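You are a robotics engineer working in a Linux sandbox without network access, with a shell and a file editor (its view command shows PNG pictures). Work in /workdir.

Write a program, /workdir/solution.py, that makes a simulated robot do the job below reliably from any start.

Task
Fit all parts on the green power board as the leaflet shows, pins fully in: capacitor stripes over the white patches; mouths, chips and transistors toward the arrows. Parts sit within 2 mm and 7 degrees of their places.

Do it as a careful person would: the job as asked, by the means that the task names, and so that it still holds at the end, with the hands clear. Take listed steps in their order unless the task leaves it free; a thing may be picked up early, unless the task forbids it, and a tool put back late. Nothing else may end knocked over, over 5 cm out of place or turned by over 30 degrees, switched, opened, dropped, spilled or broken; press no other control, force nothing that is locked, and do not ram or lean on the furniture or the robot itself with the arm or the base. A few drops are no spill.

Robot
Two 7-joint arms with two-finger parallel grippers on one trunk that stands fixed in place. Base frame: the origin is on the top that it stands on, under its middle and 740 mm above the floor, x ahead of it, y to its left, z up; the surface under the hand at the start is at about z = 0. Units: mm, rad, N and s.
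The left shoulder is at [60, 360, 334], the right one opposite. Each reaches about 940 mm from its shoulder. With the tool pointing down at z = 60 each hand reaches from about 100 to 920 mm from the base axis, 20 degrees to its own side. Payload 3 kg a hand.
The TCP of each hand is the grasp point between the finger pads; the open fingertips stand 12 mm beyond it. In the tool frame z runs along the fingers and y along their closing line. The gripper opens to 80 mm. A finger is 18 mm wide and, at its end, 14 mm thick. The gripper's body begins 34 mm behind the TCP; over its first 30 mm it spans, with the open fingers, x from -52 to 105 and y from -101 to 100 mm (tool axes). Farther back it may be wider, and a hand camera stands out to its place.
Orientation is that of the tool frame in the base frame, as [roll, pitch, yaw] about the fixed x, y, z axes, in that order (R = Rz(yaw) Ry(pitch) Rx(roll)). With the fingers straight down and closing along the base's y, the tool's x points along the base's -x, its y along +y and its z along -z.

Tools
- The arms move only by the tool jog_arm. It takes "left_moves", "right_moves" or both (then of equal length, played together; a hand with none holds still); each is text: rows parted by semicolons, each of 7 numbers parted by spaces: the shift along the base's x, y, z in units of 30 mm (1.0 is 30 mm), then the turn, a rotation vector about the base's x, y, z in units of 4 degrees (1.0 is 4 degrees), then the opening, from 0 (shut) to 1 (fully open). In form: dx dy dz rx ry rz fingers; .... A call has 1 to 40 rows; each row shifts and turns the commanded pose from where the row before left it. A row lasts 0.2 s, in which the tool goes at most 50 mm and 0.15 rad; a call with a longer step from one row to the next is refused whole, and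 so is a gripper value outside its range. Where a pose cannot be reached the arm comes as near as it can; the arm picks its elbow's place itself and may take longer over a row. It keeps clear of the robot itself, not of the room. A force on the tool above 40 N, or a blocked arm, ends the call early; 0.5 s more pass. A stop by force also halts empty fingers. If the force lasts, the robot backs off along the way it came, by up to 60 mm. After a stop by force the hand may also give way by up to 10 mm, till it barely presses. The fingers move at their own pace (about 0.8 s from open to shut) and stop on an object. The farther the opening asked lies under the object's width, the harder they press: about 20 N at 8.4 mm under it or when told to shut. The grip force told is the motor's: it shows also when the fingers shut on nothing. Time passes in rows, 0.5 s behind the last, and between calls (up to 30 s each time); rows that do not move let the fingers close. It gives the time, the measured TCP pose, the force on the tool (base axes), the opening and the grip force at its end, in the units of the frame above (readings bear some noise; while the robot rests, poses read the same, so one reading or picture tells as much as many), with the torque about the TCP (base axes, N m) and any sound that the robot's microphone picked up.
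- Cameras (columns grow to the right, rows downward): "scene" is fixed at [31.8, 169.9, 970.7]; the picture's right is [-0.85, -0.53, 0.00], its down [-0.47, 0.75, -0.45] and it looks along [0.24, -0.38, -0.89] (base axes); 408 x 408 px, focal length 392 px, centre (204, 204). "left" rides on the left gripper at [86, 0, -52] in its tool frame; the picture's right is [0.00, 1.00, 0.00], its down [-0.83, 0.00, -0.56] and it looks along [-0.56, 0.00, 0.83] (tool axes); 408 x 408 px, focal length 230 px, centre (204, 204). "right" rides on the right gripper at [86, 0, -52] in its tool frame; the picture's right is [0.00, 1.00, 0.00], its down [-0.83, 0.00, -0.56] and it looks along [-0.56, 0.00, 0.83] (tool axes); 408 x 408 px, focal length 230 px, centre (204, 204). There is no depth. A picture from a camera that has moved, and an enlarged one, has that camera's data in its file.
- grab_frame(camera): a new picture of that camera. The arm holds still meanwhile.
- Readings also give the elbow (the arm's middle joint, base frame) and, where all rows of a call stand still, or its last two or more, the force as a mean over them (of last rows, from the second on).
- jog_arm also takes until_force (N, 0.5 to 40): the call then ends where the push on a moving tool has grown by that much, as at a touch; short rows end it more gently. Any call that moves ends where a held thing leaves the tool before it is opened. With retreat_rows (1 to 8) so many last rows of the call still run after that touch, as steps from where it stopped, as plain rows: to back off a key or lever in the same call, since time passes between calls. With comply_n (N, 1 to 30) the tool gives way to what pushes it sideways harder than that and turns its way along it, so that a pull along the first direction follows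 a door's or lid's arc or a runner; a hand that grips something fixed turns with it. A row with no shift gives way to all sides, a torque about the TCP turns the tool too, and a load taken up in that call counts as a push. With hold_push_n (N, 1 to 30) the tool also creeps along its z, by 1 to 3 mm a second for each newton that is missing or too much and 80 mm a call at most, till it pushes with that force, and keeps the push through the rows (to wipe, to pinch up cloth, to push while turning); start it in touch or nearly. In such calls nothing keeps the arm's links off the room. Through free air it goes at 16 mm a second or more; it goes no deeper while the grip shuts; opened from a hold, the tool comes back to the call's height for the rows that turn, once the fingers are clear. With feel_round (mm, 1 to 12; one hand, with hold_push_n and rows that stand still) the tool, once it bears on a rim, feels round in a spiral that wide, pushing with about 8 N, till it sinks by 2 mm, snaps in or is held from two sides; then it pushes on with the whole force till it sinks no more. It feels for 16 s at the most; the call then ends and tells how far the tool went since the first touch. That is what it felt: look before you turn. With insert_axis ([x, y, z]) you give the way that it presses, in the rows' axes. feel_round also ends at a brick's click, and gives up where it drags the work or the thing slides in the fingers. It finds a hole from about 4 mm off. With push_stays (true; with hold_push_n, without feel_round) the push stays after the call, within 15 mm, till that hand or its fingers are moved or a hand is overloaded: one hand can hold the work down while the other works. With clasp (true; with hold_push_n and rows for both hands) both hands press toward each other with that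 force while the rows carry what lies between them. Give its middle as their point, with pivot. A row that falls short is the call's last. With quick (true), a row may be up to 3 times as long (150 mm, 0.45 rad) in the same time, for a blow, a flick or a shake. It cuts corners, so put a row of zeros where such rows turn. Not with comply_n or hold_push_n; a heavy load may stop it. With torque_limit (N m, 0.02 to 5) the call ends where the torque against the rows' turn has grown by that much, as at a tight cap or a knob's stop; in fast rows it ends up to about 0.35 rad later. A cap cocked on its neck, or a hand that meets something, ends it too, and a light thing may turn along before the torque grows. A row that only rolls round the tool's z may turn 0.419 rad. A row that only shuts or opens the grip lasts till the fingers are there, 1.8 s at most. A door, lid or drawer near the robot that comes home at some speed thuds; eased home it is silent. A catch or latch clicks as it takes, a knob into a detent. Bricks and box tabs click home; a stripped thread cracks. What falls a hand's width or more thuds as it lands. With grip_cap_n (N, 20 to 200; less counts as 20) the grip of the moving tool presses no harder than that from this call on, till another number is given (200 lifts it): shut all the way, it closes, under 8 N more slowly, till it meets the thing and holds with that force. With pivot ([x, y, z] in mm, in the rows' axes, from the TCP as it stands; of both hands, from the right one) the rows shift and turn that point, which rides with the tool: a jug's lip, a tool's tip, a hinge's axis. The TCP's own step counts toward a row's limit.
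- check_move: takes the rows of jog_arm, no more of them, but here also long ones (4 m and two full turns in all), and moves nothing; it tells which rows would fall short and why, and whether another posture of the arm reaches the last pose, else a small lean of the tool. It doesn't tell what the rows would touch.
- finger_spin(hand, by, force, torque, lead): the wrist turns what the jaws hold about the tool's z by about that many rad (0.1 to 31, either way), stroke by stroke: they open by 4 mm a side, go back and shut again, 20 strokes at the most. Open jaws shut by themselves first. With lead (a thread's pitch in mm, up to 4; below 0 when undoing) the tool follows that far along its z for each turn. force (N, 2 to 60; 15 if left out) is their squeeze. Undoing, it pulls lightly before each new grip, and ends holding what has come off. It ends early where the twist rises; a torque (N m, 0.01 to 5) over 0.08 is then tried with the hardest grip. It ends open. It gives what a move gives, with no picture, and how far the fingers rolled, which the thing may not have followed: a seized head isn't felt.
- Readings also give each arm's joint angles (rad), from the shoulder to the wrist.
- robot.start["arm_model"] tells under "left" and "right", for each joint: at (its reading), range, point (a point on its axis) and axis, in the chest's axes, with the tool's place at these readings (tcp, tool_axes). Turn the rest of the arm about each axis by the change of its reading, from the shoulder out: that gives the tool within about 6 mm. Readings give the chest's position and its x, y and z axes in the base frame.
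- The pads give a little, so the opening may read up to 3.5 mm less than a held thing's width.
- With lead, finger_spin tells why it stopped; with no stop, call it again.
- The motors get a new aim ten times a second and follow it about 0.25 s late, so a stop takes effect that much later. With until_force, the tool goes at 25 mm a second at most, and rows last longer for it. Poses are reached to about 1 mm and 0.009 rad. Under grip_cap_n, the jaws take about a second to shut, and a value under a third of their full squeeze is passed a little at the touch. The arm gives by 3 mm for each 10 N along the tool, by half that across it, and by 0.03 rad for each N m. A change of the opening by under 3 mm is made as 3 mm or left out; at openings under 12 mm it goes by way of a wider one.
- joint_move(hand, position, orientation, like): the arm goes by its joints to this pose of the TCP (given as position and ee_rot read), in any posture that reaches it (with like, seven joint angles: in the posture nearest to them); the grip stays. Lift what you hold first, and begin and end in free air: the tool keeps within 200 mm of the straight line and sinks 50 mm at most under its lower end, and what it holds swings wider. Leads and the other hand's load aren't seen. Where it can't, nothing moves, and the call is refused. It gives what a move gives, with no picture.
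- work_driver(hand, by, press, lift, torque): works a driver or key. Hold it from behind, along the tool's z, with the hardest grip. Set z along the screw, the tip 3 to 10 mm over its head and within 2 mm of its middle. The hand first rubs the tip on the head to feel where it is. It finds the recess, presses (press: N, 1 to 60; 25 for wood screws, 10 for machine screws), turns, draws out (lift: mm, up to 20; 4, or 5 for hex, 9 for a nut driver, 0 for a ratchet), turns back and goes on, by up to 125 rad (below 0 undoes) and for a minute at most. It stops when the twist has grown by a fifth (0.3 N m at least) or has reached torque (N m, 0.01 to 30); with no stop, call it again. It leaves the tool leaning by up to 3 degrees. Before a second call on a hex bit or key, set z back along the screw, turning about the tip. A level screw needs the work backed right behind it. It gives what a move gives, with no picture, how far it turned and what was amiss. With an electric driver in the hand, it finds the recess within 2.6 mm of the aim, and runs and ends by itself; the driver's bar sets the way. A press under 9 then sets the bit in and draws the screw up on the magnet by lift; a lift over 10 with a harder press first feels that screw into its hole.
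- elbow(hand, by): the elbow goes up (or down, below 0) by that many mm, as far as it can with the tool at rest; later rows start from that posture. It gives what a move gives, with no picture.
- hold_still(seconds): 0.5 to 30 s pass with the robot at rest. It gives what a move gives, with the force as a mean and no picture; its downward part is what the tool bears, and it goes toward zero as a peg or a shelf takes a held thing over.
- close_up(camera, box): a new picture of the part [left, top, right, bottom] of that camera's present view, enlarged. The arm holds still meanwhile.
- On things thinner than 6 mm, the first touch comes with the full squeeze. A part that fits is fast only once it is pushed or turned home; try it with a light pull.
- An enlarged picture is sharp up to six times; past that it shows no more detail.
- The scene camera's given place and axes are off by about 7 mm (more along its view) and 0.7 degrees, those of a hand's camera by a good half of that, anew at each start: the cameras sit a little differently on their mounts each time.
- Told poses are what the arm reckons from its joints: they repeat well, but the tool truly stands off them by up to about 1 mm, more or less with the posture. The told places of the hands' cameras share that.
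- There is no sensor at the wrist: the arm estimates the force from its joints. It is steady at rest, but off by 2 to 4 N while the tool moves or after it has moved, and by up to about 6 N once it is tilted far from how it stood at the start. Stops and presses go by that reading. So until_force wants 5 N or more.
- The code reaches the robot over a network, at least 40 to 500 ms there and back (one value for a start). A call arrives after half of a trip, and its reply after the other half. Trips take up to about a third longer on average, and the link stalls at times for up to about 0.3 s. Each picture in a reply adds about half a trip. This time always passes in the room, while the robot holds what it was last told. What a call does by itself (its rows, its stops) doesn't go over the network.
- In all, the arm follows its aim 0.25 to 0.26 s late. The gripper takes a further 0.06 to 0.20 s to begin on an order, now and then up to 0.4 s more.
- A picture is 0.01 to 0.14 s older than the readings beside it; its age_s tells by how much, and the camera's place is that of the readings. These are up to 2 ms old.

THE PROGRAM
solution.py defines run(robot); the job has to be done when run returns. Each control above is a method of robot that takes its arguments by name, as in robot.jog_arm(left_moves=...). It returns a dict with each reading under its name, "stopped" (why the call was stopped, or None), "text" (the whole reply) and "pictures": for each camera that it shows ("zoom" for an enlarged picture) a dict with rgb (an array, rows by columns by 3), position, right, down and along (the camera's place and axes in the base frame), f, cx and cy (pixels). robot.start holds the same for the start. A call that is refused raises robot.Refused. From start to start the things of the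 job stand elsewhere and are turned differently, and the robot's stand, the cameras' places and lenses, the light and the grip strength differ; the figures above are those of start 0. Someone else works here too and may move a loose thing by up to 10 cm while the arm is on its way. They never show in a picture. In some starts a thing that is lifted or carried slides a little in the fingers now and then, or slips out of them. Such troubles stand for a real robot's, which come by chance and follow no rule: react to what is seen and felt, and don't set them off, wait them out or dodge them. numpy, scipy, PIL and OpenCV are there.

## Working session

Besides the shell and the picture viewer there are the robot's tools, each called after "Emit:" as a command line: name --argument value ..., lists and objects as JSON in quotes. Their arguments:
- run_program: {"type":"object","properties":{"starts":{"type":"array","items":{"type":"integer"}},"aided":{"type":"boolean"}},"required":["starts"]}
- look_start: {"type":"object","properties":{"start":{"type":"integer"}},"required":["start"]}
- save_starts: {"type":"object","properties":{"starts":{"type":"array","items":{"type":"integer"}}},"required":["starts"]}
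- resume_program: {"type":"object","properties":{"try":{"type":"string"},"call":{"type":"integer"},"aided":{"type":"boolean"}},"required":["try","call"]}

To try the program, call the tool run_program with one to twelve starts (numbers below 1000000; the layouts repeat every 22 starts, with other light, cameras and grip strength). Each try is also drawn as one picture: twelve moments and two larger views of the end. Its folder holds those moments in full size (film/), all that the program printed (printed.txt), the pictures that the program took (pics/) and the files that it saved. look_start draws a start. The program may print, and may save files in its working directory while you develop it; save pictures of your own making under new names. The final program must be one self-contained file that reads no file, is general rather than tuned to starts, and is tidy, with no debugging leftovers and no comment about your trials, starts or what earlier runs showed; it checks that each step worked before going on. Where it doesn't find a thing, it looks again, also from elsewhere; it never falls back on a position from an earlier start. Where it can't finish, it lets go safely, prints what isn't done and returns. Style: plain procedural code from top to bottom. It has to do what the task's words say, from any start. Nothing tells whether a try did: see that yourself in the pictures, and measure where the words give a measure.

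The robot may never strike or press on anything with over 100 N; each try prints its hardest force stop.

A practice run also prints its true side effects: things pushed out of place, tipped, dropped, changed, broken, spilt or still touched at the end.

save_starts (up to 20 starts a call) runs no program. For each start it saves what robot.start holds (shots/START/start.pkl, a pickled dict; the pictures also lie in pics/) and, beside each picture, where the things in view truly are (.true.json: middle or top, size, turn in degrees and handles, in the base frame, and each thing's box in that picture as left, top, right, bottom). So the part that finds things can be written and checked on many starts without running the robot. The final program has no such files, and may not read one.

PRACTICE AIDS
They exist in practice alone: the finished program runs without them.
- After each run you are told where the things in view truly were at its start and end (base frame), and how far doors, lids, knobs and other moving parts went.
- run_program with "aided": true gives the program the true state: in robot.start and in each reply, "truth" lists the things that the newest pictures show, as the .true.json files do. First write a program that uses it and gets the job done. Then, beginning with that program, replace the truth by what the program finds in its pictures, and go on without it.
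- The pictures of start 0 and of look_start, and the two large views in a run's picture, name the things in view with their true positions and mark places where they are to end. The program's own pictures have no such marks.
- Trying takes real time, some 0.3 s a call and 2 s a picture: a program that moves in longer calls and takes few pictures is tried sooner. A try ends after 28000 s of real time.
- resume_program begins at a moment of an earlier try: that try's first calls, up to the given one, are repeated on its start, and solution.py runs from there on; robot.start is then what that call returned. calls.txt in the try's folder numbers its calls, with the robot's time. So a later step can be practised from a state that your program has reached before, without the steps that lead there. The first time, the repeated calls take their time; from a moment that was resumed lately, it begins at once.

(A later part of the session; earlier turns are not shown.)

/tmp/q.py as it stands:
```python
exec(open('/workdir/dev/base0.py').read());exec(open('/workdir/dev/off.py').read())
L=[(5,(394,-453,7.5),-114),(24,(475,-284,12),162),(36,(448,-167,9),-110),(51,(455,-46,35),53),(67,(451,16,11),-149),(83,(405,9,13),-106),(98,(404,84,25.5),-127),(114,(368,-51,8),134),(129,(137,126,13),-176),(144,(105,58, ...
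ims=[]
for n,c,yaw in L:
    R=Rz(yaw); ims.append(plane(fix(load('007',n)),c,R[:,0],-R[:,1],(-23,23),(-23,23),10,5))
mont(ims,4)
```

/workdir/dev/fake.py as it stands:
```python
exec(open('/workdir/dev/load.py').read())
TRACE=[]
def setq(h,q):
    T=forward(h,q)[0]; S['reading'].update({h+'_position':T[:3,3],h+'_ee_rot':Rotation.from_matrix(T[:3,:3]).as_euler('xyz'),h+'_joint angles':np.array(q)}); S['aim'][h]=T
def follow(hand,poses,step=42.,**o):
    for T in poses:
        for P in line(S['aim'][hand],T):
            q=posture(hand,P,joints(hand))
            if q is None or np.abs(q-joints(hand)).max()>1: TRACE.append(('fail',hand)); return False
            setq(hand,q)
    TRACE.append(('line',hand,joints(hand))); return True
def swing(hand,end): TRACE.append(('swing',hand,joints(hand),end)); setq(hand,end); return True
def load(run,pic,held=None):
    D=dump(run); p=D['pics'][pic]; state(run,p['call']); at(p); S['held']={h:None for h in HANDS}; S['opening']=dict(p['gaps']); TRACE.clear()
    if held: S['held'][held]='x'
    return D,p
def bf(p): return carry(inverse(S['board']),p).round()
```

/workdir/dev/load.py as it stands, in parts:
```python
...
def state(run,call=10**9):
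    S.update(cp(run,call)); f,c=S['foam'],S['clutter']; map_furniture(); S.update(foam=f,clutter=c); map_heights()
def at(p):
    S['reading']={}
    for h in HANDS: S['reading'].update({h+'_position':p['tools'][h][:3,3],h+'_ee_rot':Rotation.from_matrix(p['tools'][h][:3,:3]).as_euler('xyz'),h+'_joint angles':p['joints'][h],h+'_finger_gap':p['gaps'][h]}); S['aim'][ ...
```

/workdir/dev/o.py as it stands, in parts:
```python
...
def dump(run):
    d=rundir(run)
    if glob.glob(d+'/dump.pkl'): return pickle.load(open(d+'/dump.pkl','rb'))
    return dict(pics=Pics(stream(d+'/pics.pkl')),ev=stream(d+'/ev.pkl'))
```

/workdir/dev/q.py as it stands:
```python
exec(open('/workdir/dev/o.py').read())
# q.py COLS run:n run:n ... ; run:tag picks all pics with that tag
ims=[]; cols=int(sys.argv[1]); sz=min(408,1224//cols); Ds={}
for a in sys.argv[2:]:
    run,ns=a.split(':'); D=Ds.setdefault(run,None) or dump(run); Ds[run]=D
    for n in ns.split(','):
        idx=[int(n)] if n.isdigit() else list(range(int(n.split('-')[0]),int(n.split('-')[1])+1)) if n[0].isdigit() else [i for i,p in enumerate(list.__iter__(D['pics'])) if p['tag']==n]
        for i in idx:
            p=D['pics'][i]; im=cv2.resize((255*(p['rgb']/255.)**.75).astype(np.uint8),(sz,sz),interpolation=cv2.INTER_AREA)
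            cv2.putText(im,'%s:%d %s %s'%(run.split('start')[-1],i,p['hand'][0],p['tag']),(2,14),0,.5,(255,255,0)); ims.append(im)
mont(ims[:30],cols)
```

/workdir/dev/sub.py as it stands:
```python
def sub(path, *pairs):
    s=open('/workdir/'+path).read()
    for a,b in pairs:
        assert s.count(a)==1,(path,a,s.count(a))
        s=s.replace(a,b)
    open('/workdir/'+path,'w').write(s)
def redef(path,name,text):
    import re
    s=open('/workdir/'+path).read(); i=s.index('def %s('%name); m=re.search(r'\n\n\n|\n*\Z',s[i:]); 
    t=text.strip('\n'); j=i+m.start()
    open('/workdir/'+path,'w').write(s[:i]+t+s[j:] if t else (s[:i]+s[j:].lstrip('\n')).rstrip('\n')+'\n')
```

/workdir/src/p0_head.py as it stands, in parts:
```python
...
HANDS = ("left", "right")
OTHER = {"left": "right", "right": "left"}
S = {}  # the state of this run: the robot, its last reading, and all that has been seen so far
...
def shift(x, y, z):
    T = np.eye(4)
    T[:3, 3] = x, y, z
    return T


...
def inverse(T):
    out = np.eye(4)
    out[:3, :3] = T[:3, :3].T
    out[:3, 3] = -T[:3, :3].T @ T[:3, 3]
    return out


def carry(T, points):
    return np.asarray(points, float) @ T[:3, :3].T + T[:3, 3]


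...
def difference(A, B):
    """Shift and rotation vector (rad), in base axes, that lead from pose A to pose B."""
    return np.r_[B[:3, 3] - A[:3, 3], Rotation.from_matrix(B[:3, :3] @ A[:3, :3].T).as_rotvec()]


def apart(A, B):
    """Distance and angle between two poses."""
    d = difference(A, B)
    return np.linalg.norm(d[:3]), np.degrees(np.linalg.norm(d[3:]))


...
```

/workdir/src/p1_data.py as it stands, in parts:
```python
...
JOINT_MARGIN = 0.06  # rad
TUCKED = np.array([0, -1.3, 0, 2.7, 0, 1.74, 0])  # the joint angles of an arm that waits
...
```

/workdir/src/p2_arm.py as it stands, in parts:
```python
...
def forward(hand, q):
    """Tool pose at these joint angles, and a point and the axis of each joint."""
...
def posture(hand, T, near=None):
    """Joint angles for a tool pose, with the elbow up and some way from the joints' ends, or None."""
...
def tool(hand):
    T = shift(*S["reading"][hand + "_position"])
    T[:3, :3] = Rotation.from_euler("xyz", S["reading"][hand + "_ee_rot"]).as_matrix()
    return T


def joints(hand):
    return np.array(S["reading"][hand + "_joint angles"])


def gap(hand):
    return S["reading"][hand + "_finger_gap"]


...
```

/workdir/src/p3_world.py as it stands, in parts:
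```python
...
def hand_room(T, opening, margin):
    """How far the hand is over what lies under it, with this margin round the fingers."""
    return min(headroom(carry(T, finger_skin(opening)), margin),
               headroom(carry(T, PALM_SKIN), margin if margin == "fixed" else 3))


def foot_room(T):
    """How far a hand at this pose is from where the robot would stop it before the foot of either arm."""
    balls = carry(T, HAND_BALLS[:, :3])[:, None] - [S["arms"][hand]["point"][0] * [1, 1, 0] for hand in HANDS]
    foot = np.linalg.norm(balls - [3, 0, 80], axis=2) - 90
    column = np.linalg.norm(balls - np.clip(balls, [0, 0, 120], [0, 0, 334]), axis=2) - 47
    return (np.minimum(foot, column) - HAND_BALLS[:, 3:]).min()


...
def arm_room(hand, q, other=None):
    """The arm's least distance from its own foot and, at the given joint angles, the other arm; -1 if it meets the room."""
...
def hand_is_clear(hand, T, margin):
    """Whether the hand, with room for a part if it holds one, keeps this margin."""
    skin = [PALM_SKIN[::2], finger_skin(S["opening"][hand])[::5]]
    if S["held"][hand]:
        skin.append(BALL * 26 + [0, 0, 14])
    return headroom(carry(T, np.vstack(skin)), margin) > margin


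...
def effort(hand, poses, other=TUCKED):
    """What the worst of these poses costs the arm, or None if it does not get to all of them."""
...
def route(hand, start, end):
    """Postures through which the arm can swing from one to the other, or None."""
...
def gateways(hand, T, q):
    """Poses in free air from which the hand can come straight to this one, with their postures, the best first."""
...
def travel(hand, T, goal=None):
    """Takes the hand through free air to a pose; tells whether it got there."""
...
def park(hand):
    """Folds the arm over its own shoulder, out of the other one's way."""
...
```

```bash
cd /workdir && cat src/p4_cam.py
```

```text
# ---------------------------------------------------------------- pictures

def read_mounts():
    """Where the cameras sit on the hands, as told; calibrate() corrects this."""
    S["mount"], S["lens"], S["balance"] = {}, {}, {}
    for hand in HANDS:
        picture = S["robot"].start["pictures"][hand]
        camera = shift(*picture["position"])
        axes = np.array([picture["right"], picture["down"], picture["along"]]).T
        camera[:3, :3] = Rotation.from_matrix(axes).as_matrix()
        S["mount"][hand] = inverse(tool(hand)) @ camera
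        S["lens"][hand] = dict(f=picture["f"], centre=np.array([picture["cx"], picture["cy"]]),
                               size=picture["rgb"].shape[0])
        S["balance"][hand] = np.ones(3)


def project(view, points):
    """Pixel positions (pixel middles are whole numbers) of points."""
    p = carry(inverse(view["camera"]), points)
    return view["centre"] + view["f"] * p[..., :2] / np.maximum(p[..., 2:], 1)


def on_level(view, pixels, z):
    """Where the rays through these pixels meet a level plane."""
    flat = (np.asarray(pixels, float) - view["centre"]) / view["f"]
    rays = np.concatenate([flat, np.ones_like(flat[..., :1])], -1) @ view["camera"][:3, :3].T
    return view["camera"][:3, 3] + rays * (z - view["camera"][2, 3]) / rays[..., 2:]


def photograph(hand, target, radius):
    """An enlarged picture of all within a radius of a point, by the hand's camera as it stands."""
    lens = dict(S["lens"][hand], camera=tool(hand) @ S["mount"][hand])
    depth = carry(inverse(lens["camera"]), target)[2]
    half = np.clip(lens["f"] * radius / depth, lens["size"] / 12, lens["size"] / 2)
    middle = np.clip(project(lens, target), half, lens["size"] - half)
    box = [int(round(x)) for x in (*(middle - half), *(middle + half))]
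    picture = command("close_up", camera=hand, box=box)["pictures"]["zoom"]
    rgb = np.clip(picture["rgb"] * S["balance"][hand], 0, 255).astype(np.float32)
    blinds = [(tool(h), finger_pack(round(gap(h)))) for h in HANDS if apart(tool(h), shift(*target))[0] < 150]
    return mark_bench(dict(rgb=rgb, camera=lens["camera"], f=picture["f"], hand=hand, tool=tool(hand), gap=gap(hand),
                           centre=np.array([picture["cx"], picture["cy"]]) - 0.5,
                           blinds=blinds + ([(S["board"], CARRIER)] if "board" in S else [])))


def finger_pack(opening):
    return packed([block("black", b[0:2], b[2:4], b[4:6])[1] for b in finger_boxes(opening, opening) + [-0.6, 0.6] * 3])


def sample(image, pixels, border=cv2.BORDER_REPLICATE):
    pixels = pixels.astype(np.float32)
    return cv2.remap(image, pixels[..., 0], pixels[..., 1], cv2.INTER_LINEAR, borderMode=border)


def viewpoints(hand, target, distance, elevation):
    """Tool poses from which the hand's camera sees a point, with their costs, the cheapest first."""
    found = []
    for bearing in range(0, 360, 30) if elevation < 90 else (0,):
        eye = target + distance * carry(turn("z", bearing) @ turn("y", elevation), [-1, 0, 0])
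        if "heights" in S and headroom(np.linspace(target, eye, 12)[3:], 0) < 0:
            continue
        for heading, lean in itertools.product(range(0, 360, 30), (0, 20, 45)):
            T = turn("z", heading) @ turn("y", lean) @ DOWN
            T = placed(T, eye - T[:3, :3] @ S["mount"][hand][:3, 3])
            off = angle((T @ S["mount"][hand])[:3, 2], unit(target - eye))
            work = effort(hand, [T]) if off < 30 and hand_is_clear(hand, T, 20) else None
            if work is not None:
                found.append((work + off / 40 + lean / 100 + 0.2 * np.abs(posture(hand, T) - joints(hand)).max(), T))
    return sorted(found, key=lambda item: item[0])


def look(target, radius, stands):
    """A picture of a point from the first of these distances and elevations that a camera gets to, or None."""
    for distance, elevation in stands:
        options = [(cost + 0.7 * (hand != S["working"]), hand, T) for hand in HANDS if not S["held"][hand]
                   for cost, T in viewpoints(hand, np.asarray(target, float), distance, elevation)[:2]]
        for cost, hand, T in sorted(options, key=lambda item: item[0]):
            if cost < 4.5:
                work_with(hand)
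                if travel(hand, T):
                    return photograph(hand, target, radius)
    return None


# ---------------------------------------------------------------- finding the board

def holes(numbers):
    """The holes of these places that show as light rings, in the board's frame."""
    pins = [carry(place_pose(n), [*pin, 0]) for n in numbers for pin in PINS[PLACES[n][0]]
            if not (PLACES[n][0] in ("small capacitor", "large capacitor") and pin[1] < 0)]
    return np.array(pins)


def find_rings(view, middle, radius):
    """The solder rings that a picture shows on the board's level, around a point."""
    steps = np.arange(-radius, radius, 0.25)
    x, y = np.meshgrid(middle[0] + steps, middle[1] + steps, indexing="ij")
    flat = sample(view["rgb"][..., 0], project(view, np.stack([x, y, np.full_like(x, BOARD_TOP)], -1)))
    r = np.hypot(*np.mgrid[-14:15, -14:15]) / 4
    ring = cv2.GaussianBlur(((r > 1.1) & (r < 2.3)).astype(np.float32), (0, 0), 1.4)
    match = cv2.matchTemplate(flat, ring, cv2.TM_CCOEFF_NORMED)
    strong = (match > 0.62) & (cv2.matchTemplate(flat, ring, cv2.TM_CCOEFF) > 1000) & (match == grown(match, 10))
    found = []
    for i, j in np.argwhere(strong[1:-1, 1:-1]) + 1:
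        fine = [(a - c) / (2 * (a - 2 * b + c) - 1e-9) for a, b, c in (match[i - 1:i + 2, j], match[i, j - 1:j + 2])]
        found.append([x[i + 14, 0] + fine[0] / 4, y[0, j + 14] + fine[1] / 4, BOARD_TOP])
    return np.array(found).reshape(-1, 3)


def pair_up(expected, rings, reach, tolerance, scales=(1,)):
    """Indices of the holes and rings that agree, after the common shift and scale on which most of them do."""
    found = [((), ())]
    for scale in scales if len(rings) else ():
        offsets = (rings + (scale - 1) * (rings - rings.mean(0)))[None, :, :2] - expected[:, None, :2]
        i, j = np.nonzero(np.linalg.norm(offsets, axis=2) < reach)
        if len(i):
            near = np.linalg.norm(offsets[i, j][:, None] - offsets[i, j], axis=2) < tolerance
            best = near[np.argmax(near.sum(1) - np.linalg.norm(offsets[i, j], axis=1) / (2 * reach))]
            found.append((i[best], j[best]))
    return max(found, key=lambda pairs: len(pairs[0]))


def board_from_rings(rings, guess, reach):
    """The board's pose that explains the most rings, and their number."""
    pattern = holes(range(len(PLACES)))
    poses = [guess @ turn("z", flip + degrees) for flip in (0, 180) for degrees in np.arange(-4, 4.1, 1)]
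    i, j = max((pair_up(carry(T, pattern), rings, reach, 1.5, (1, 0.98, 1.02)) for T in poses),
               key=lambda pairs: len(pairs[0]))
    if len(i) < 3:
        return guess, 0
    a, b = (p[:, 0] + 1j * p[:, 1] for p in (pattern[i], rings[j]))
    spin = np.angle(np.vdot(a - a.mean(), b - b.mean()))
    middle = b.mean() - np.exp(1j * spin) * a.mean()
    return shift(middle.real, middle.imag, 0) @ turn("z", np.degrees(spin)), len(i)


def green_plates(view):
    """Rough poses of the green patches in a picture, those of the board's size first."""
    r, g, b = np.moveaxis(cv2.GaussianBlur(view["rgb"], (0, 0), 1), 2, 0)
    green = cv2.morphologyEx(((g > 1.2 * r) & (g > 1.12 * b)).astype(np.uint8), cv2.MORPH_CLOSE, np.ones((5, 5)))
    plates = []
    for outline in cv2.findContours(green, cv2.RETR_EXTERNAL, cv2.CHAIN_APPROX_NONE)[0]:
        middle, (length, width), degrees = cv2.minAreaRect(
            on_level(view, outline[:, 0], BOARD_TOP)[:, :2].astype(np.float32))
        if length < width:
            length, width, degrees = width, length, degrees + 90
        misfit = abs(length - 244) + abs(width - 141)
        if misfit < 90:
            plates.append((misfit, shift(*middle, 0) @ turn("z", degrees)))
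    return [T for _, T in sorted(plates, key=lambda plate: plate[0])]


def find_board():
    for x, y in ((310, -130), (310, -330), (310, 100), (310, -530), (450, -130), (310, 350)):
        view = look([x, y, 0], 440, [(440, 90), (440, 75)])
        for guess in green_plates(view)[:2] if view else []:
            middle = guess[:3, 3] + [0, 0, BOARD_TOP]
            rings = find_rings(photograph(view["hand"], middle, 145), middle, 150)
            board, count = board_from_rings(rings, guess, 25)
            if count >= 15:
                S["board"] = board
                return True
    return False


def calibrate(hand):
    """Finds the camera's true mount and colour cast, and the board as this arm reckons it."""
    work_with(hand)
    shoulder = S["arms"][hand]["point"][0]
    spots = carry(S["board"], [(x, 0, BOARD_TOP) for x in range(-70, 71, 20)])
    spot = min(spots, key=lambda p: abs(np.linalg.norm((p - shoulder)[:2]) - 480))
    stands = [(cost + extra, T) for distance, elevation, extra in ((190, 90, 0), (180, 65, 0), (230, 55, 0.7), (300, 50, 1.5))
              for cost, T in viewpoints(hand, spot, distance, elevation)]
    pattern, sightings, whites, tried = holes(range(len(PLACES))), [], [], []
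    patches = carry(S["board"], [(x, -10, BOARD_TOP) for x in (-56, -53, -50, -18, -15, -12)])
    while stands and len(sightings) < 4 and len(tried) < 9:
        _, T = min(stands, key=lambda stand: stand[0] - min([apart(stand[1], P)[1] for P in tried] + [90]) / 20)
        tried.append(T)
        if not travel(hand, T):
            continue
        view = photograph(hand, spot, 95)
        rings = find_rings(view, spot, 130)
        i, j = pair_up(carry(S["board"], pattern), rings, 20, 2.5, np.arange(0.93, 1.08, 0.0175))
        if len(i) >= 10:
            sightings.append((view, pattern[i], project(view, rings[j])))
            moved = (rings[j] - carry(S["board"], pattern[i])).mean(0)
            whites += list(sample(view["rgb"], project(view, patches + moved)[None], cv2.BORDER_CONSTANT)[0])
    if len(sightings) < 3:
        return False

    def misfit(x):
        board, mount = S["board"] @ twist([0, 0, x[3] / 100], x[:3]), S["mount"][hand] @ twist(x[7:10] / 100, x[4:7])
        errors = [x[2:3], x[4:7] * 0.02, x[7:10] * 0.15, x[10:] * 0.6]
        for (view, points, pixels), wobble in zip(sightings, x[10:].reshape(-1, 6)):
            camera = view["tool"] @ twist(wobble[3:] / 400, wobble[:3]) @ mount
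            errors.append((project(dict(view, camera=camera), carry(board, points)) - pixels).ravel() * 170 / view["f"])
        return np.concatenate(errors)

    x = least_squares(misfit, np.zeros(10 + 6 * len(sightings)), loss="soft_l1", f_scale=0.2).x
    S["mount"][hand] = S["mount"][hand] @ twist(x[7:10] / 100, x[4:7])
    S["board of"][hand] = S["board"] @ twist([0, 0, x[3] / 100], [x[0], x[1], 0])
    whites = np.array([w for w in whites if w.min() > 90 and w.max() < 250]).reshape(-1, 3)
    if len(whites):
        white = np.median(whites / whites.mean(1, keepdims=True), axis=0)
        S["balance"][hand] = np.clip(1 / white, 0.8, 1.25)
    return True
```

```bash
cd /workdir && cat dev/o.py; ls dev; ls runs | tail -15; cat > dev/t1.py <<'EOF'
exec(open('/workdir/dev/fake.py').read())
import time
def show():
    for t in TRACE: print('   ',t[0],t[1],*(np.round(x,2) for x in t[3 if t[0]=='swing' else 2:]))
for run,pic,held in (('025_start24',258,'left'),('025_start31',100,None),('025_start23',52,None),('025_start28',360,None)):
    D,p=load(run,pic,held)
    for h in HANDS:
        t=time.time(); TRACE.clear(); r=park(h); print(run,pic,h,'park',r,'%.1fs'%(time.time()-t),tool(h)[:3,3].round()); show()
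EOF
python3 dev/t1.py
```

```text
import pickle,sys,glob,zlib,numpy as np,cv2
np.set_printoptions(precision=2,suppress=True,linewidth=170)
def show(im,n='a'): cv2.imwrite(f'/workdir/v/{n}.png',np.clip(im,0,255).astype(np.uint8)[...,::-1] if im.ndim==3 else np.clip(im,0,255).astype(np.uint8))
def mont(ims,cols,n='a'):
    ims=list(ims)
    while len(ims)%cols: ims.append(ims[0]*0)
    show(np.vstack([np.hstack(ims[i:i+cols]) for i in range(0,len(ims),cols)]),n)
def stream(path):
    out=[]
    with open(path,'rb') as f:
        while True:
            try: out.append(pickle.load(f))
            except Exception: return out
class Pics(list):
    def __getitem__(s,i):
        p=list.__getitem__(s,i); return dict(p,rgb=cv2.imdecode(p['rgb'],1))
def rundir(run): return glob.glob(f'/workdir/runs/{run}')[0] if glob.glob(f'/workdir/runs/{run}') else glob.glob(f'/workdir/runs/{run}*')[0]
def cps(run): return sorted(int(f.split('/cp')[-1][:-4]) for f in glob.glob(rundir(run)+'/cp*.pkl'))
def cp(run,call=10**9): return pickle.loads(zlib.decompress(open(rundir(run)+'/cp%d.pkl'%max([c for c in cps(run) if c<=call] or cps(run)[:1]),'rb').read()))
def dump(run):
    d=rundir(run)
    if glob.glob(d+'/dump.pkl'): return pickle.load(open(d+'/dump.pkl','rb'))
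    return dict(pics=Pics(stream(d+'/pics.pkl')),ev=stream(d+'/ev.pkl'))
base0.py
bp.pkl
dbg.py
e1.py
e2.py
e3.py
e4.py
e5.py
e6.py
fake.py
fits_011_start4.pkl
fits_012_start12.pkl
foam.sh
full.py
l.py
load.py
mont.py
n.py
o.py
off.py
p.py
q.py
r1.py
sh.py
sub.py
t1.py
t2.py
t3.py
t4.py
t5.py
v1.py
x1.py
x2.py
x3.py
xh.py
024_start4
024_start5
025_start22
025_start23
025_start24
025_start25
025_start26
025_start27
025_start28
025_start29
025_start30
025_start31
025_start32
026_start0
026_start22
025_start24 258 left park False 0.3s [410. 120. 159.]
    fail left
025_start24 258 right park True 0.0s [ 230. -360.  438.]
    swing right [ 0.   -1.3   0.    2.7   0.    1.74  0.  ]
025_start31 100 left park True 0.0s [230. 360. 438.]
    line left [ 1.39 -0.04  0.02  2.53 -0.65  1.05 -0.66]
    swing left [ 0.   -1.3   0.    2.7   0.    1.74  0.  ]
025_start31 100 right park True 0.0s [ 230. -360.  438.]
    swing right [ 0.   -1.3   0.    2.7   0.    1.74  0.  ]
025_start23 52 left park True 0.0s [230. 360. 438.]
    line left [-0.   -1.3   0.    2.7   0.    1.74 -0.  ]
025_start23 52 right park True 0.0s [ 230. -360.  438.]
    swing right [ 0.   -1.3   0.    2.7   0.    1.74  0.  ]
025_start28 360 left park True 0.4s [230. 360. 438.]
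    swing left [-0.24 -1.23  0.42  2.89 -0.26  0.13 -1.13]
    swing left [ 0.   -1.3   0.    2.7   0.    1.74  0.  ]
025_start28 360 right park True 0.0s [ 230. -360.  438.]
    swing right [ 0.   -1.3   0.    2.7   0.    1.74  0.  ]
```

```bash
cd /workdir && cat > dev/t1.py <<'EOF'
exec(open('/workdir/dev/fake.py').read())
import time
D,p=load('025_start24',258,'left'); h='left'; print(p['tag'],p['call'],joints(h),tool(h),joints('right'),bf(tool(h)[:3,3]),S['opening'])
T=tool(h); q=joints(h)
print(arm_room(h,q,joints('right')),arm_room(h,q),foot_room(T),hand_room(T,S['opening'][h],1))
for d in (0,30,60,100,150,220):
    g=shift(0,0,d)@T; a=posture(h,g,q); print(d,hand_is_clear(h,shift(0,0,-15)@g,20),a,a is not None and arm_room(h,a,joints('right')))
print(len(gateways(h,T,q)))
print(S['arms'][h]['range'])
EOF
python3 dev/t1.py; grep -n "p258\|p257\|p259" runs/025_start24/log.txt | head
```

```text
inspect 1335 [-0.07  0.11  0.3   2.68  1.66  1.13  2.07] [[  0.99   0.13   0.01 410.2 ]
 [  0.05  -0.34  -0.94 119.6 ]
 [ -0.12   0.93  -0.34 159.2 ]
 [  0.     0.     0.     1.  ]] [ 0.61  0.15  0.28  2.4   1.    0.34 -1.6 ] [-256.   90.  159.] {'left': 14.8, 'right': 60.5}
33.351371698047075 151.38223863336134 216.81973219306906 63.03274431120907
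0 False [-0.07  0.11  0.3   2.68  1.65  1.13  2.07] 32.347979901538906
30 True None False
60 True None False
100 True None False
150 True None False
220 True [ 0.04 -0.5   0.16  2.69  1.45  1.27 -3.57] 71.38258535178412
0
[[-2.86  2.86]
 [-1.73  1.73]
 [-2.86  2.86]
 [ 0.1   3.04]
 [-2.86  2.86]
 [-0.58  3.12]
 [-3.65  2.08]]
660:1344 2464  examine <small c 411 106 83 t69 s500 c1.00 e1.00 p0.00> -> [[4 <small c 415 34 12 t89 s80 c0.54 e0.33 p0.07>] pic259] T:d2 dz1 t66 p259-259 
```

```bash
cd /workdir && cat > /tmp/e.py <<'EOF'
exec(open('/workdir/dev/sub.py').read())
redef('src/p2_arm.py','posture','''
def posture(hand, T, near=None):
    """Joint angles for a tool pose, with the elbow up and some way from the joints' ends, or None."""
    m = S["arms"][hand]
    low, high = m["range"][:, 0] + JOINT_MARGIN, m["range"][:, 1] - JOINT_MARGIN
    wrist = T[:3, 3] - 207 * T[:3, 2] - m["point"][0]
    if not 150 < np.linalg.norm(wrist) < 800:
        return None
    if near is None:
        q, n = np.array([np.arctan2(wrist[1], wrist[0]) * m["axis"][0, 2], 0.2, 0, 2.0, 0, 1.0, 0]), 6
        q[6] = difference(forward(hand, q)[0], T)[3:] @ forward(hand, q)[2][6]
    else:
        q, n = np.array(near, float), 7
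        low, high = np.minimum(low, q - 0.01), np.maximum(high, q + 0.01)
    for _ in range(40):
        now, points, axes = forward(hand, q)
        error = difference(now, T) / [300, 300, 300, 1, 1, 1]
        if np.abs(error).max() < 0.001:
            q[6] = (q[6] - low[6]) % (2 * np.pi) + low[6]
            return q if q[6] < high[6] + 0.001 else None
        J = np.r_[np.cross(axes, now[:3, 3] - points).T / 300, axes.T]
        J[:, :n] *= ((q > low) & (q < high) | (J.T @ error * (low + high - 2 * q) > 0))[:n]
        back = J.T @ np.linalg.inv(J @ J.T + 0.001 * np.eye(6))
        step = back @ error + (np.eye(7) - back @ J)[:, 2] * -q[2] * min(0.5, 5 * np.abs(error).max())
        q += step / max(1, 2 * np.abs(step).max())
        q[:n] = np.clip(q, low, high)[:n]
    return None
''')
EOF
python3 /tmp/e.py; cat > dev/t1.py <<'EOF'
exec(open('/workdir/dev/fake.py').read())
import time
def show():
    for t in TRACE: print('   ',t[0],t[1],*(np.round(x,2) for x in t[3 if t[0]=='swing' else 2:]))
# all pictures of several runs: can we park both from there, and go back
rng=np.random.default_rng(0)
for run in ('025_start24','025_start31','025_start23','025_start28','025_start22','025_start30'):
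    D=dump(run); n=len(D['pics']); bad=0; cnt=0; worst=0; calls=0; bb=0
    for pic in rng.choice(np.arange(20,n),25):
        p=D['pics'][int(pic)]; state(run,p['call']); at(p); S['opening']=dict(p['gaps']); S['held']={h:('x' if p['tag'] in('inspect','hand_over','set_in','sight_place','has_slipped') and gap(h)<35 and apart(tool(h),forward(h,TUCKED)[0])[0]>50 else None) for h in HANDS}
        h=p['hand']; T=tool(h); TRACE.clear(); t=time.time()
        r=park(h); o=park(OTHER[h]); 
        if not(r and o): bad+=1; print('  PARK',run,pic,p['tag'],h,r,o,T[:3,3].round(),p['joints'][h])
        elif effort(h,[T]) is not None and p['tag'] not in('confirm','has_slipped','foam_follows'):
            if not travel(h,T): bb+=1; print('  BACK',run,pic,p['tag'],h,T[:3,3].round(),p['joints'][h],len(gateways(h,T,posture(h,T))))
        worst=max(worst,time.time()-t); calls+=len(TRACE)
    print(run,'bad',bad,'back',bb,'worst %.1f'%worst,'calls',calls/25)
EOF
python3 dev/t1.py
```

```text
  PARK 025_start24 277 examine right True False [444.  52. 228.] [0.59 0.15 0.17 2.19 0.46 0.77 1.47]
025_start24 bad 1 back 0 worst 1.0 calls 3.28
  PARK 025_start31 120 look_again right True False [455. 152.  58.] [ 0.86  0.88  0.05  1.41  0.03  1.23 -3.05]
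025_start31 bad 1 back 0 worst 0.5 calls 3.36
025_start23 bad 0 back 0 worst 0.2 calls 3.16
025_start28 bad 0 back 0 worst 0.5 calls 3.32
025_start22 bad 0 back 0 worst 1.9 calls 3.08
025_start30 bad 0 back 0 worst 0.8 calls 2.92
```

```bash
cd /workdir && cat > dev/t2.py <<'EOF'
exec(open('/workdir/dev/fake.py').read())
for run,pic in (('025_start24',277),('025_start31',120)):
    D,p=load(run,pic); park('right'); h='left'; T=tool(h); q=joints(h); print(q,T[:3,3].round(),bf(T[:3,3]),T[:3,2],S['opening'])
    print(arm_room(h,q,joints('right')),arm_room(h,q),foot_room(T),hand_room(T,S['opening'][h],1))
    G=gateways(h,T,q); print(len(G),[ (g[:3,3]-T[:3,3]).round() for g,_ in G])
    for g,a in G: print(route(h,a,TUCKED))
    for d in (0,30,60,100,150,220):
        g=shift(0,0,d)@T; a=posture(h,g,q); print(d,hand_is_clear(h,shift(0,0,-15)@g,20),a,a is not None and arm_room(h,a,joints('right')))
EOF
python3 dev/t2.py
```

```text
[ 0.62  0.09 -0.51  2.71  1.57  1.25  2.07] [410. 160. 164.] [-296.   89.  164.] [ 0.   -0.94 -0.34] {'left': 26.0, 'right': 59.7}
130.22376876100557 130.22376876100557 208.70110993838023 42.17769916742883
0 []
0 False [ 0.61  0.09 -0.51  2.71  1.57  1.25  2.07] 130.58455406458413
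30 True None False
60 True None False
100 True None False
150 True None False
220 True None False
[-0.98 -0.56  1.39  0.46 -0.01  2.45 -2.08] [186.  -1. 801.] [  64. -134.  801.] [ 0.5   0.33 -0.8 ] {'left': 47.7, 'right': 34.4}
-1 -1 502.8905313913293 775.3773022847138
0 []
0 False [-0.97 -0.57  1.38  0.46 -0.    2.45 -2.08] -1
30 False None False
60 False None False
100 False None False
150 False None False
220 False None False
```

```bash
cd /workdir && grep -n "take_hold -> False" runs/025_start23/log.txt | head -3; awk 'NR>=60 && NR<=125' runs/025_start23/log.txt | cut -c1-210; head -c 600 runs/025_start23/calls.txt
```

```text
164: 278  568  take_hold -> False g21.4/33.1  
173: 305  615   take_hold -> False g24.8/21.4  
176: 314  626   take_hold -> False g24.8/21.4  
 102  213   meet left -> False   
 102  213  inspect -> None g27.8/60.1  
 102  213   travel left (202 0 78) -> False   
 102  213   travel left (202 -140 78) -> False   
 102  213   travel left (498 -79 78) -> False   
 102  213   travel left (498 141 78) -> False   
 103  222   follow l False M0.36 7 off [-0.3 -0.5 72.6] F [-1.1, 1.4, 2.5] 
 105  225  put_down -> None   
 105  225  --- locate relay
 105  225    travel left (437 260 227) -> False   
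 105  225    travel left (462 238 227) -> False   
 105  225     travel left (230 360 438) -> False   
 106  228     travel left (230 360 438) -> False   
 106  228    park left -> False   
 106  228     travel left (230 360 438) -> False   
 107  233     follow l False M0.17 20 off [ -0.7   0.8 -14.9] F [-0.1, 0.4, 1.2] left hand out of reach, approached as far as the arm can: row 4 (row 4: joint 7 at its end (1 is at the shoulder); short by 15
 110  241  examine <relay 409 202 82 t69 s500 c1.00 e1.00 p0.00> -> [[4 <relay 362 180 21 t23 s155 c0.74 e0.39 p0.00>] pic32] T:d0 dz4 t90 p32-32 
 110  241  choose_grip -> {r pryR w19+10 c-2.1 0.2 -0.1 10.9 sl23 cl180}   
 113  248  look_again -> <relay 359 178 21 t32 s217 c0.65 e0.21 p0.00> T:d4 dz4 t90 p33-33 
 113  248  choose_grip -> {r pryR w21+10 c-1.9 0.3 0.5 11.6 sl32 cl180}   
 117  255  take_hold -> True g38.7/20.7  
 118  262   follow r True M0.23  off [-0.4  1.4  4. ] F [-0.2, -2.3, 8.1] 
 118  262  pry -> None g38.7/20.5  
 122  266   foam_shift -> 0.011235955056179775   
 122  266  foam_follows -> False F[-1  0 -1] p34-35 
 123  268   rest_spot -> None   
 123  268   rest_spot -> None   
 123  268   rest_spot -> None   
 123  268   rest_spot -> None   
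 124  272   follow r False M0.31 7 off [-0.6  0.5 14.4] F [-0.1, 1.0, 1.3] 
 126  274  put_down -> None   
 126  274  --- locate relay
 129  277  examine <relay 372 183 29 t55 s500 c1.00 e1.00 p0.00> -> None T:d66 dz-152 t90 p36-36 
 131  281  scan (372 183 29) -> None  p37-37 
 135  288   scan (160 353 0) -> None  p38-38 
 137  291   scan (470 353 0) -> None  p39-39 
 139  294   scan (470 93 0) -> None  p40-40 
 141  297   scan (160 93 0) -> None  p41-41 
 143  300   scan (160 -167 0) -> None  p42-42 
 145  303   scan (470 -167 0) -> None  p43-43 
 149  312   scan (470 -427 0) -> None  p44-44 
 151  315   scan (160 -427 0) -> None  p45-45 
 151  315  survey -> None  p38-45 
 153  319  scan_board -> None  p46-46 
 156  330   scan (160 583 0) -> None  p47-47 
 158  333   scan (470 583 0) -> None  p48-48 
 160  335   scan (620 243 0) -> None  p49-49 
 162  339   scan (320 -37 0) -> None  p50-50 
 164  344   scan (620 -317 0) -> None  p51-51 
 168  352   scan (320 -537 0) -> None  p52-52 
 170  358      STOP joint_move scan stopped (right hand): the arm was blocked (forearm on something outside); the commanded pose is now the measur [231. 359. 437.] [ 191. -204.  374.]
 170  358     travel right (-66 -284 328) -> False   
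 171  361      STOP joint_move scan stopped (right hand): the arm was blocked (hand on something outside); the commanded pose is now the measured  [231. 359. 437.] [ 157. -194.  361.]
 171  361     travel right (-24 -291 307) -> False   
 173  363   scan (-10 -317 0) -> None  p53-53 
 175  366   scan (20 -37 0) -> None  p54-54 
 179  376   scan (-10 243 0) -> None  p55-55 
 179  376  survey -> None  p47-55 
 179  376     travel left (247 212 204) -> False   
 179  376     travel left (306 274 204) -> False   
 184  389   scan (160 353 0) -> None  p56-56 
 186  393   scan (470 353 0) -> None  p57-57 
 188  397   scan (470 93 0) -> None  p58-58 
 190  402   scan (160 93 0) -> None  p59-59 
 192  406   scan (160 -167 0) -> None  p60-60 
 194  409   scan (470 -167 0) -> None  p61-61 
1 2.8 s joint_move
2 3.7 s jog_arm
3 6.7 s joint_move
4 9.1 s joint_move
5 9.3 s close_up
6 9.6 s close_up
7 13.2 s joint_move
8 13.4 s close_up
9 16.6 s joint_move
10 16.9 s close_up
11 21.2 s joint_move
12 21.4 s close_up
13 25.2 s joint_move
14 28.8 s joint_move
15 29.0 s close_up
16 32.0 s joint_move
17 34.7 s joint_move
18 39.3 s joint_move
19 39.5 s close_up
20 43.4 s joint_move
21 43.6 s close_up
22 47.4 s joint_move
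23 50.7 s joint_move
24 50.9 s close_up
25 54.3 s joint_move
26 57.4 s joint_move
27 57.6 s close_up
28 60.8 s joint_move
29 61.0 s close_up
30 65.1 s joint_move
31 65.3 s 
```

```bash
cd /workdir && awk 'NR>=152 && NR<=185' runs/025_start23/log.txt | cut -c1-230; grep -n -B6 -A2 "take_hold -> False" runs/025_start22/log.txt | sed -n 1,40p | cut -c1-200
```

```text
 255  522   measure_held [pic77 pic78 pic79] -> {l seat w11 c0.0 -0.7 0.2 13.1 sl2 cl0}   
 255  522   own_fit -> <film ca -1 -0 3 t178 s114 c0.90 e0.67 p0.82>   
 255  522  inspect -> {l seat w11 c0.0 -0.7 0.2 13.1 sl2 cl0} g10.5/60.1 p77-79 
 255  522  seatable -> None   
 262  541   follow l False M0.18 7 off [ 0.6 -0.3  0.7] F [-0.1, -0.1, 0.4] 
 264  544  put_down -> None   
 264  544  --- locate film capacitor
 267  547  examine <film ca 201 -0 16 t0 s500 c1.00 e1.00 p0.00> -> [[4 <film ca 207 -16 5 t88 s222 c0.99 e0.82 p0.89>] pic80] T:d3 dz-1 t90 p80-80 
 267  547  choose_grip -> {r hand over w26+7 c1.7 0.0 11.2 5.9 sl110 cl-90}   
 274  562  look_again -> <film ca 206 -15 6 t89 s396 c0.91 e0.62 p0.91> T:d1 dz-0 t90 p81-81 
 274  562  choose_grip -> {r hand over w26+7 c1.7 0.0 10.9 6.0 sl110 cl-90}   
 277  567   follow r False M0.28 12 off [-0.1  3.4  7. ] F [-0.5, 0.2, -0.7] 
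 278  568  take_hold -> False g21.4/33.1  
 278  568  --- locate film capacitor
 282  575  examine <film ca 206 -15 6 t89 s500 c1.00 e1.00 p0.00> -> [[4 <film ca 207 -17 5 t90 s223 c0.99 e0.84 p0.89>] pic82] T:d3 dz-1 t90 p82-82 
 282  575  choose_grip -> {l hand over w26+6 c2.3 0.0 8.5 -2.5 sl90 cl-90}   
 288  585  look_again -> <film ca 206 -16 6 t90 s448 c0.96 e0.72 p0.90> T:d2 dz-0 t90 p83-83 
 288  585  choose_grip -> {l hand over w26+6 c2.6 0.0 9.1 -4.1 sl100 cl-90}   
 292  592  take_hold -> True g25.1/33.1  
 302  610   measure_held [pic84 pic85] -> {l hand over w26+6 c2.6 0.0 10.0 -4.1 sl108 cl-90}   
 304  614    follow r False M0.22 12 off [-0.  -8.7 12.7] F [0.3, -0.8, 0.7] 
 305  615   take_hold -> False g24.8/21.4  
 311  621   measure_held [pic86 pic87] -> {l hand over w26+6 c2.6 0.3 9.3 -3.5 sl109 cl-89}   
 313  625    follow r False M0.21 12 off [  1.  -10.6  13.1] F [-0.4, -1.3, 2.1] 
 314  626   take_hold -> False g24.8/21.4  
 316  628     follow l False M0.24  off [ 0.4  4.4 -4. ] F [-1.1, -0.1, 0.8] 
 323  634   measure_held [pic88 pic89] -> {l hand over w26+6 c2.6 0.3 9.3 -3.5 sl109 cl-90}   
 325  637    follow r False M0.40 12 off [-1.  -8.7 13.4] F [-0.7, -0.2, 0.5] 
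 326  638   take_hold -> False g24.8/21.3  
 332  643   measure_held [pic90 pic91] -> {l hand over w26+6 c2.6 0.4 9.3 -3.5 sl109 cl-89}   
 334  647    follow r False M0.17 12 off [ 0.2 -9.  12.8] F [-0.6, -1.2, 1.5] 
 335  648   take_hold -> False g24.8/21.3  
 336  649  hand_over -> {l hand over w26+6 c2.6 0.4 9.3 -3.5 sl109 cl-89} g24.8/21.3 p84-91 
 339  657    follow l False M0.27  off [ 0.1  6.  -4.3] F [-1.2, 0.8, 1.1] 
382- 691 1356   travel left (201 -350 59) -> False   
383- 691 1356   choose_grip -> {l moveR w43+10 c7.9 9.6 8.9 15.9 sl95 cl-90}   
384- 692 1358    REFUSED joint_move left [ 201. -346.   59.] it found no way there; nothing moved
385- 695 1361   look_again -> <heat si 180 -349 6 t90 s779 c1.00 e0.61 p0.82>  p145-145 
386- 695 1361   choose_grip -> {l moveR w43+10 c7.9 9.5 8.6 15.9 sl95 cl-90}   
387- 698 1365    follow l False M0.27 12 off [12.7  2.8 44.8] F [0.1, -0.2, -0.2] left hand out of reach, approached as far as the arm can: row 1 (row 1: the arm would meet the robot's body; short by 
388: 699 1366   take_hold -> False g52.2/33.1  
389- 699 1366  make_room (183 -427 9) -> None  p143-145 cpu9
390- 699 1366  --- locate drum inductor
--
419- 733 1477   travel left (201 -350 59) -> False   
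420- 733 1477   choose_grip -> {l moveR w43+10 c7.9 9.5 8.8 15.9 sl95 cl-90}   
421- 734 1479    REFUSED joint_move left [ 201. -346.   59.] it found no way there; nothing moved
422- 737 1482   look_again -> <heat si 180 -348 6 t90 s774 c1.00 e0.61 p0.75>  p151-151 
423- 737 1482   choose_grip -> {l moveR w43+10 c7.8 9.5 8.7 15.9 sl95 cl-90}   
424- 740 1486    follow l False M0.29 12 off [12.4  2.9 44.2] F [1.6, 0.2, -2.2] left hand out of reach, approached as far as the arm can: row 2 (row 2: the arm would meet the robot's body; short by 5
425: 741 1486   take_hold -> False g52.9/21.6  
426- 741 1486  make_room (185 -429 9) -> None  p150-151 
427- 741 1486  --- locate drum inductor
--
521- 821 1745   travel left (201 -350 59) -> False   
522- 821 1745   choose_grip -> {l moveR w43+10 c7.9 9.6 8.8 15.8 sl95 cl-90}   
523- 822 1747    REFUSED joint_move left [ 201. -346.   59.] it found no way there; nothing moved
524- 825 1750   look_again -> <heat si 180 -348 6 t90 s778 c1.00 e0.61 p0.79>  p163-163 
525- 825 1750   choose_grip -> {l moveR w43+10 c7.8 9.5 8.7 15.9 sl95 cl-90}   
526- 828 1754    follow l False M0.45 12 off [12.1  3.  44. ] F [-0.4, 1.7, -1.6] left hand out of reach, approached as far as the arm can: row 2 (row 2: the arm would meet the robot's body; short by 
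527: 829 1755   take_hold -> False g52.6/21.7  
528- 829 1755  make_room (185 -428 8) -> None  p162-163 
529- 829 1755  --- locate drum inductor
--
610- 906 1998    follow l False M0.46  off [ 0.6 -0.1  3.3] F [1.3, 1.1, -1.5] left hand out of reach, approached as far as the arm can: row 23 (row 23: the arm would meet the robot's body; short by 3
611- 906 1998   travel left (202 -353 59) -> False   
612- 906 1998   choose_grip -> {l moveR w45+10 c8.1 -8.8 4.7 18.2 sl104 cl132}   
613- 909 2001   look_again -> <heat si 181 -348 9 t79 s640 c0.91 e0.50 p0.29>  p174-174 
614- 909 2001   choose_grip -> {l moveR w44+10 c7.5 9.0 6.5 17.5 sl84 cl-120}   
615- 912 2004    follow l False M0.62 12 off [12.2  2.2 44.3] F [3.3, 1.4, -3.5] left hand out of reach, approached as far as the arm can: row 1 (row 1: the arm would meet the robot's body; short by 5
616: 913 2005   take_hold -> False g55.1/21.7  
617- 913 2005  make_room (185 -429 8) -> None  p173-174 
618- 913 2005  --- locate drum inductor
--
```

```bash
cd /workdir && head -30 runs/025_start23/log.txt | cut -c1-200; python3 dev/q.py 4 025_start23:84,85,86,87; grep -A1 -B1 "take_hold -> False" runs/025_start23/log.txt | grep "follow" | awk '{print $4,$8,$9,$10,$11,$12}' | tr -d '[]' | awk 'NR%8==0' | head -30
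```

```text
  15   29  calibrate right -> True  p2-5 
  27   57  calibrate left -> True  p6-9 
  29   61   scan (160 353 0) -> None  p10-10 
  31   65   scan (470 353 0) -> None  p11-11 
  33   75   scan (470 93 0) -> None  p12-12 
  35   84   scan (160 93 0) -> None  p13-13 
  37   90   scan (160 -167 0) -> None  p14-14 
  39   95   scan (470 -167 0) -> None  p15-15 
  43  107   scan (470 -427 0) -> None  p16-16 
  45  112   scan (160 -427 0) -> None  p17-17 
  45  112  survey -> None  p10-17 cpu30
  45  112  ===== 0 relay
  45  112  seating_grips 0 -> [164 {l seat w13 c0.0 -0.0 0.0 15.0 sl0 cl-0}]   
  45  112  --- locate relay
  48  120  examine <relay 158 225 15 t2 s110 c0.53 e0.45 p0.00> -> [[4 <relay 157 225 11 t0 s108 c0.69 e0.59 p0.00>] pic18] T:d1 dz-5 t0 p18-18 
  48  120  choose_grip -> {r seat w13+10 c0.6 1.2 0.0 14.9 sl12 cl180}   
  51  128  look_again -> <relay 158 224 15 t0 s243 c0.70 e0.58 p0.00> T:d1 dz0 t0 p19-19 
  51  128  choose_grip -> {r seat w13+10 c0.6 1.2 0.0 14.9 sl12 cl180}   
  55  135  take_hold -> True g80.0/12.6  
  58  140     STOP joint_move inspect stopped (right hand): the held thing left the tool; the commanded pose is now the measured one [230. 360. 438.] [402. 191. 161.]
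  58  140     LOST inspect {'left': None, 'right': 'relay'} [402. 191. 161.]
  58  140     SOUND heard: thud
  58  140    travel right (412 186 163) -> False   
  58  140   meet right -> False   
  58  140   meet right -> False   
  58  140   meet right -> False   
  58  140   meet right -> False   
  58  140  inspect -> None g80.0/0.0  
  58  140  --- locate relay
  60  142  scan (402 191 161) -> None  p20-20 
r off  1.1 -8. 12.6
r off  -0. -11.2 8.3
r off  -0.3 -11.5 7.9
r off  -0.6 -11.9 7.3
l  1.8 6.8 -2.5 F
r off  0.1 -7.7 12.7
r off -0.3 -8.6 13.7 F
r off  -0. -11.7 7.1
r off  0.2 -10. 6.4
l  0.8 6.4 -5.2 F
r off  0.2 -9.6 15.1
r off  0.9 -4.5 9.1
r off  0.5 -12.9 12.5
r off  1.3 -6. 14.7
r off  -1.5 -13.6 2.4
r off  0.8 -14.4 2.4
l  1.8 9. -1.5 F
r off  0.1 -12.2 2.6
l  1.7 8.6 -2.1 F
r off  -1.3 -12.2 1.9
r off  -1.5 -15. 1.9
r off  -0.8 -14.1 2.4
r off  -0.3 -11.4 0.9
r off  -1.5 -13.8 2.7
r off  -0.5 -13.4 3.1
r off  0.4 -12. 1.9
l  2.7 9.3 -1.6 F
r off  0. -13.9 1.5
```

View /workdir/v/a.png

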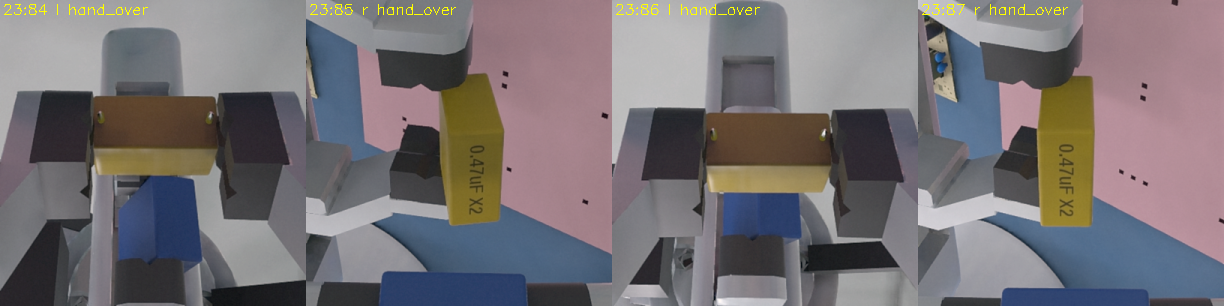

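```bash
cd /workdir && python3 dev/q.py 4 025_start23:33,34,35,36,37,39,46,57; python3 - <<'EOF'
exec(open('/workdir/dev/load.py').read())
D=dump('025_start23')
for i in (33,34,35,36,37,38,39,46,57,70,84):
    p=D['pics'][i]; r=[x for x in p['truth'] if 'relay' in x['name']]
    print(i,p['hand'],p['gaps'],p['tools']['right'][:3,3].round(),p['tools']['right'][:3,1].round(2),r and carry(inverse(p['tools']['right']),r[0]['centre']).round())
EOF
```

```text
33 right {'left': 38.7, 'right': 29.1} [362. 180.  66.] [ 0.12  0.99 -0.  ] [-1.  0. 51.]
34 right {'left': 38.7, 'right': 20.5} [359. 185.  35.] [ 0.11  0.91 -0.39] [-3.  2.  7.]
35 right {'left': 38.7, 'right': 20.5} [370. 174.  39.] [ 0.11  0.91 -0.39] [-3.  2.  8.]
36 right {'left': 38.7, 'right': 31.5} [437. 183. 187.] [-0.    1.    0.01] [-3.  7.  7.]
37 right {'left': 38.7, 'right': 31.5} [437. 182. 228.] [-0.  1.  0.] [-3.  7.  7.]
38 left {'left': 38.7, 'right': 31.5} [ 230. -360.  438.] [-0.  1. -0.] [-3.  8.  7.]
39 left {'left': 38.7, 'right': 31.5} [ 230. -360.  438.] [-0.  1. -0.] [-3.  8.  7.]
46 right {'left': 38.7, 'right': 31.5} [377. -69. 228.] [ 0.5   0.87 -0.  ] [-3.  7. 10.]
57 right {'left': 38.7, 'right': 31.5} [469. 181. 215.] [ 1. -0.  0.] [-4.  7.  9.]
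70 right {'left': 38.7, 'right': 31.5} [  77. -167.  215.] [-0.87  0.5  -0.  ] [-3.  7. 10.]
84 left {'left': 24.8, 'right': 21.4} [410. 164. 201.] [-0.   -0.87 -0.5 ] [ 3.  2. -3.]
```

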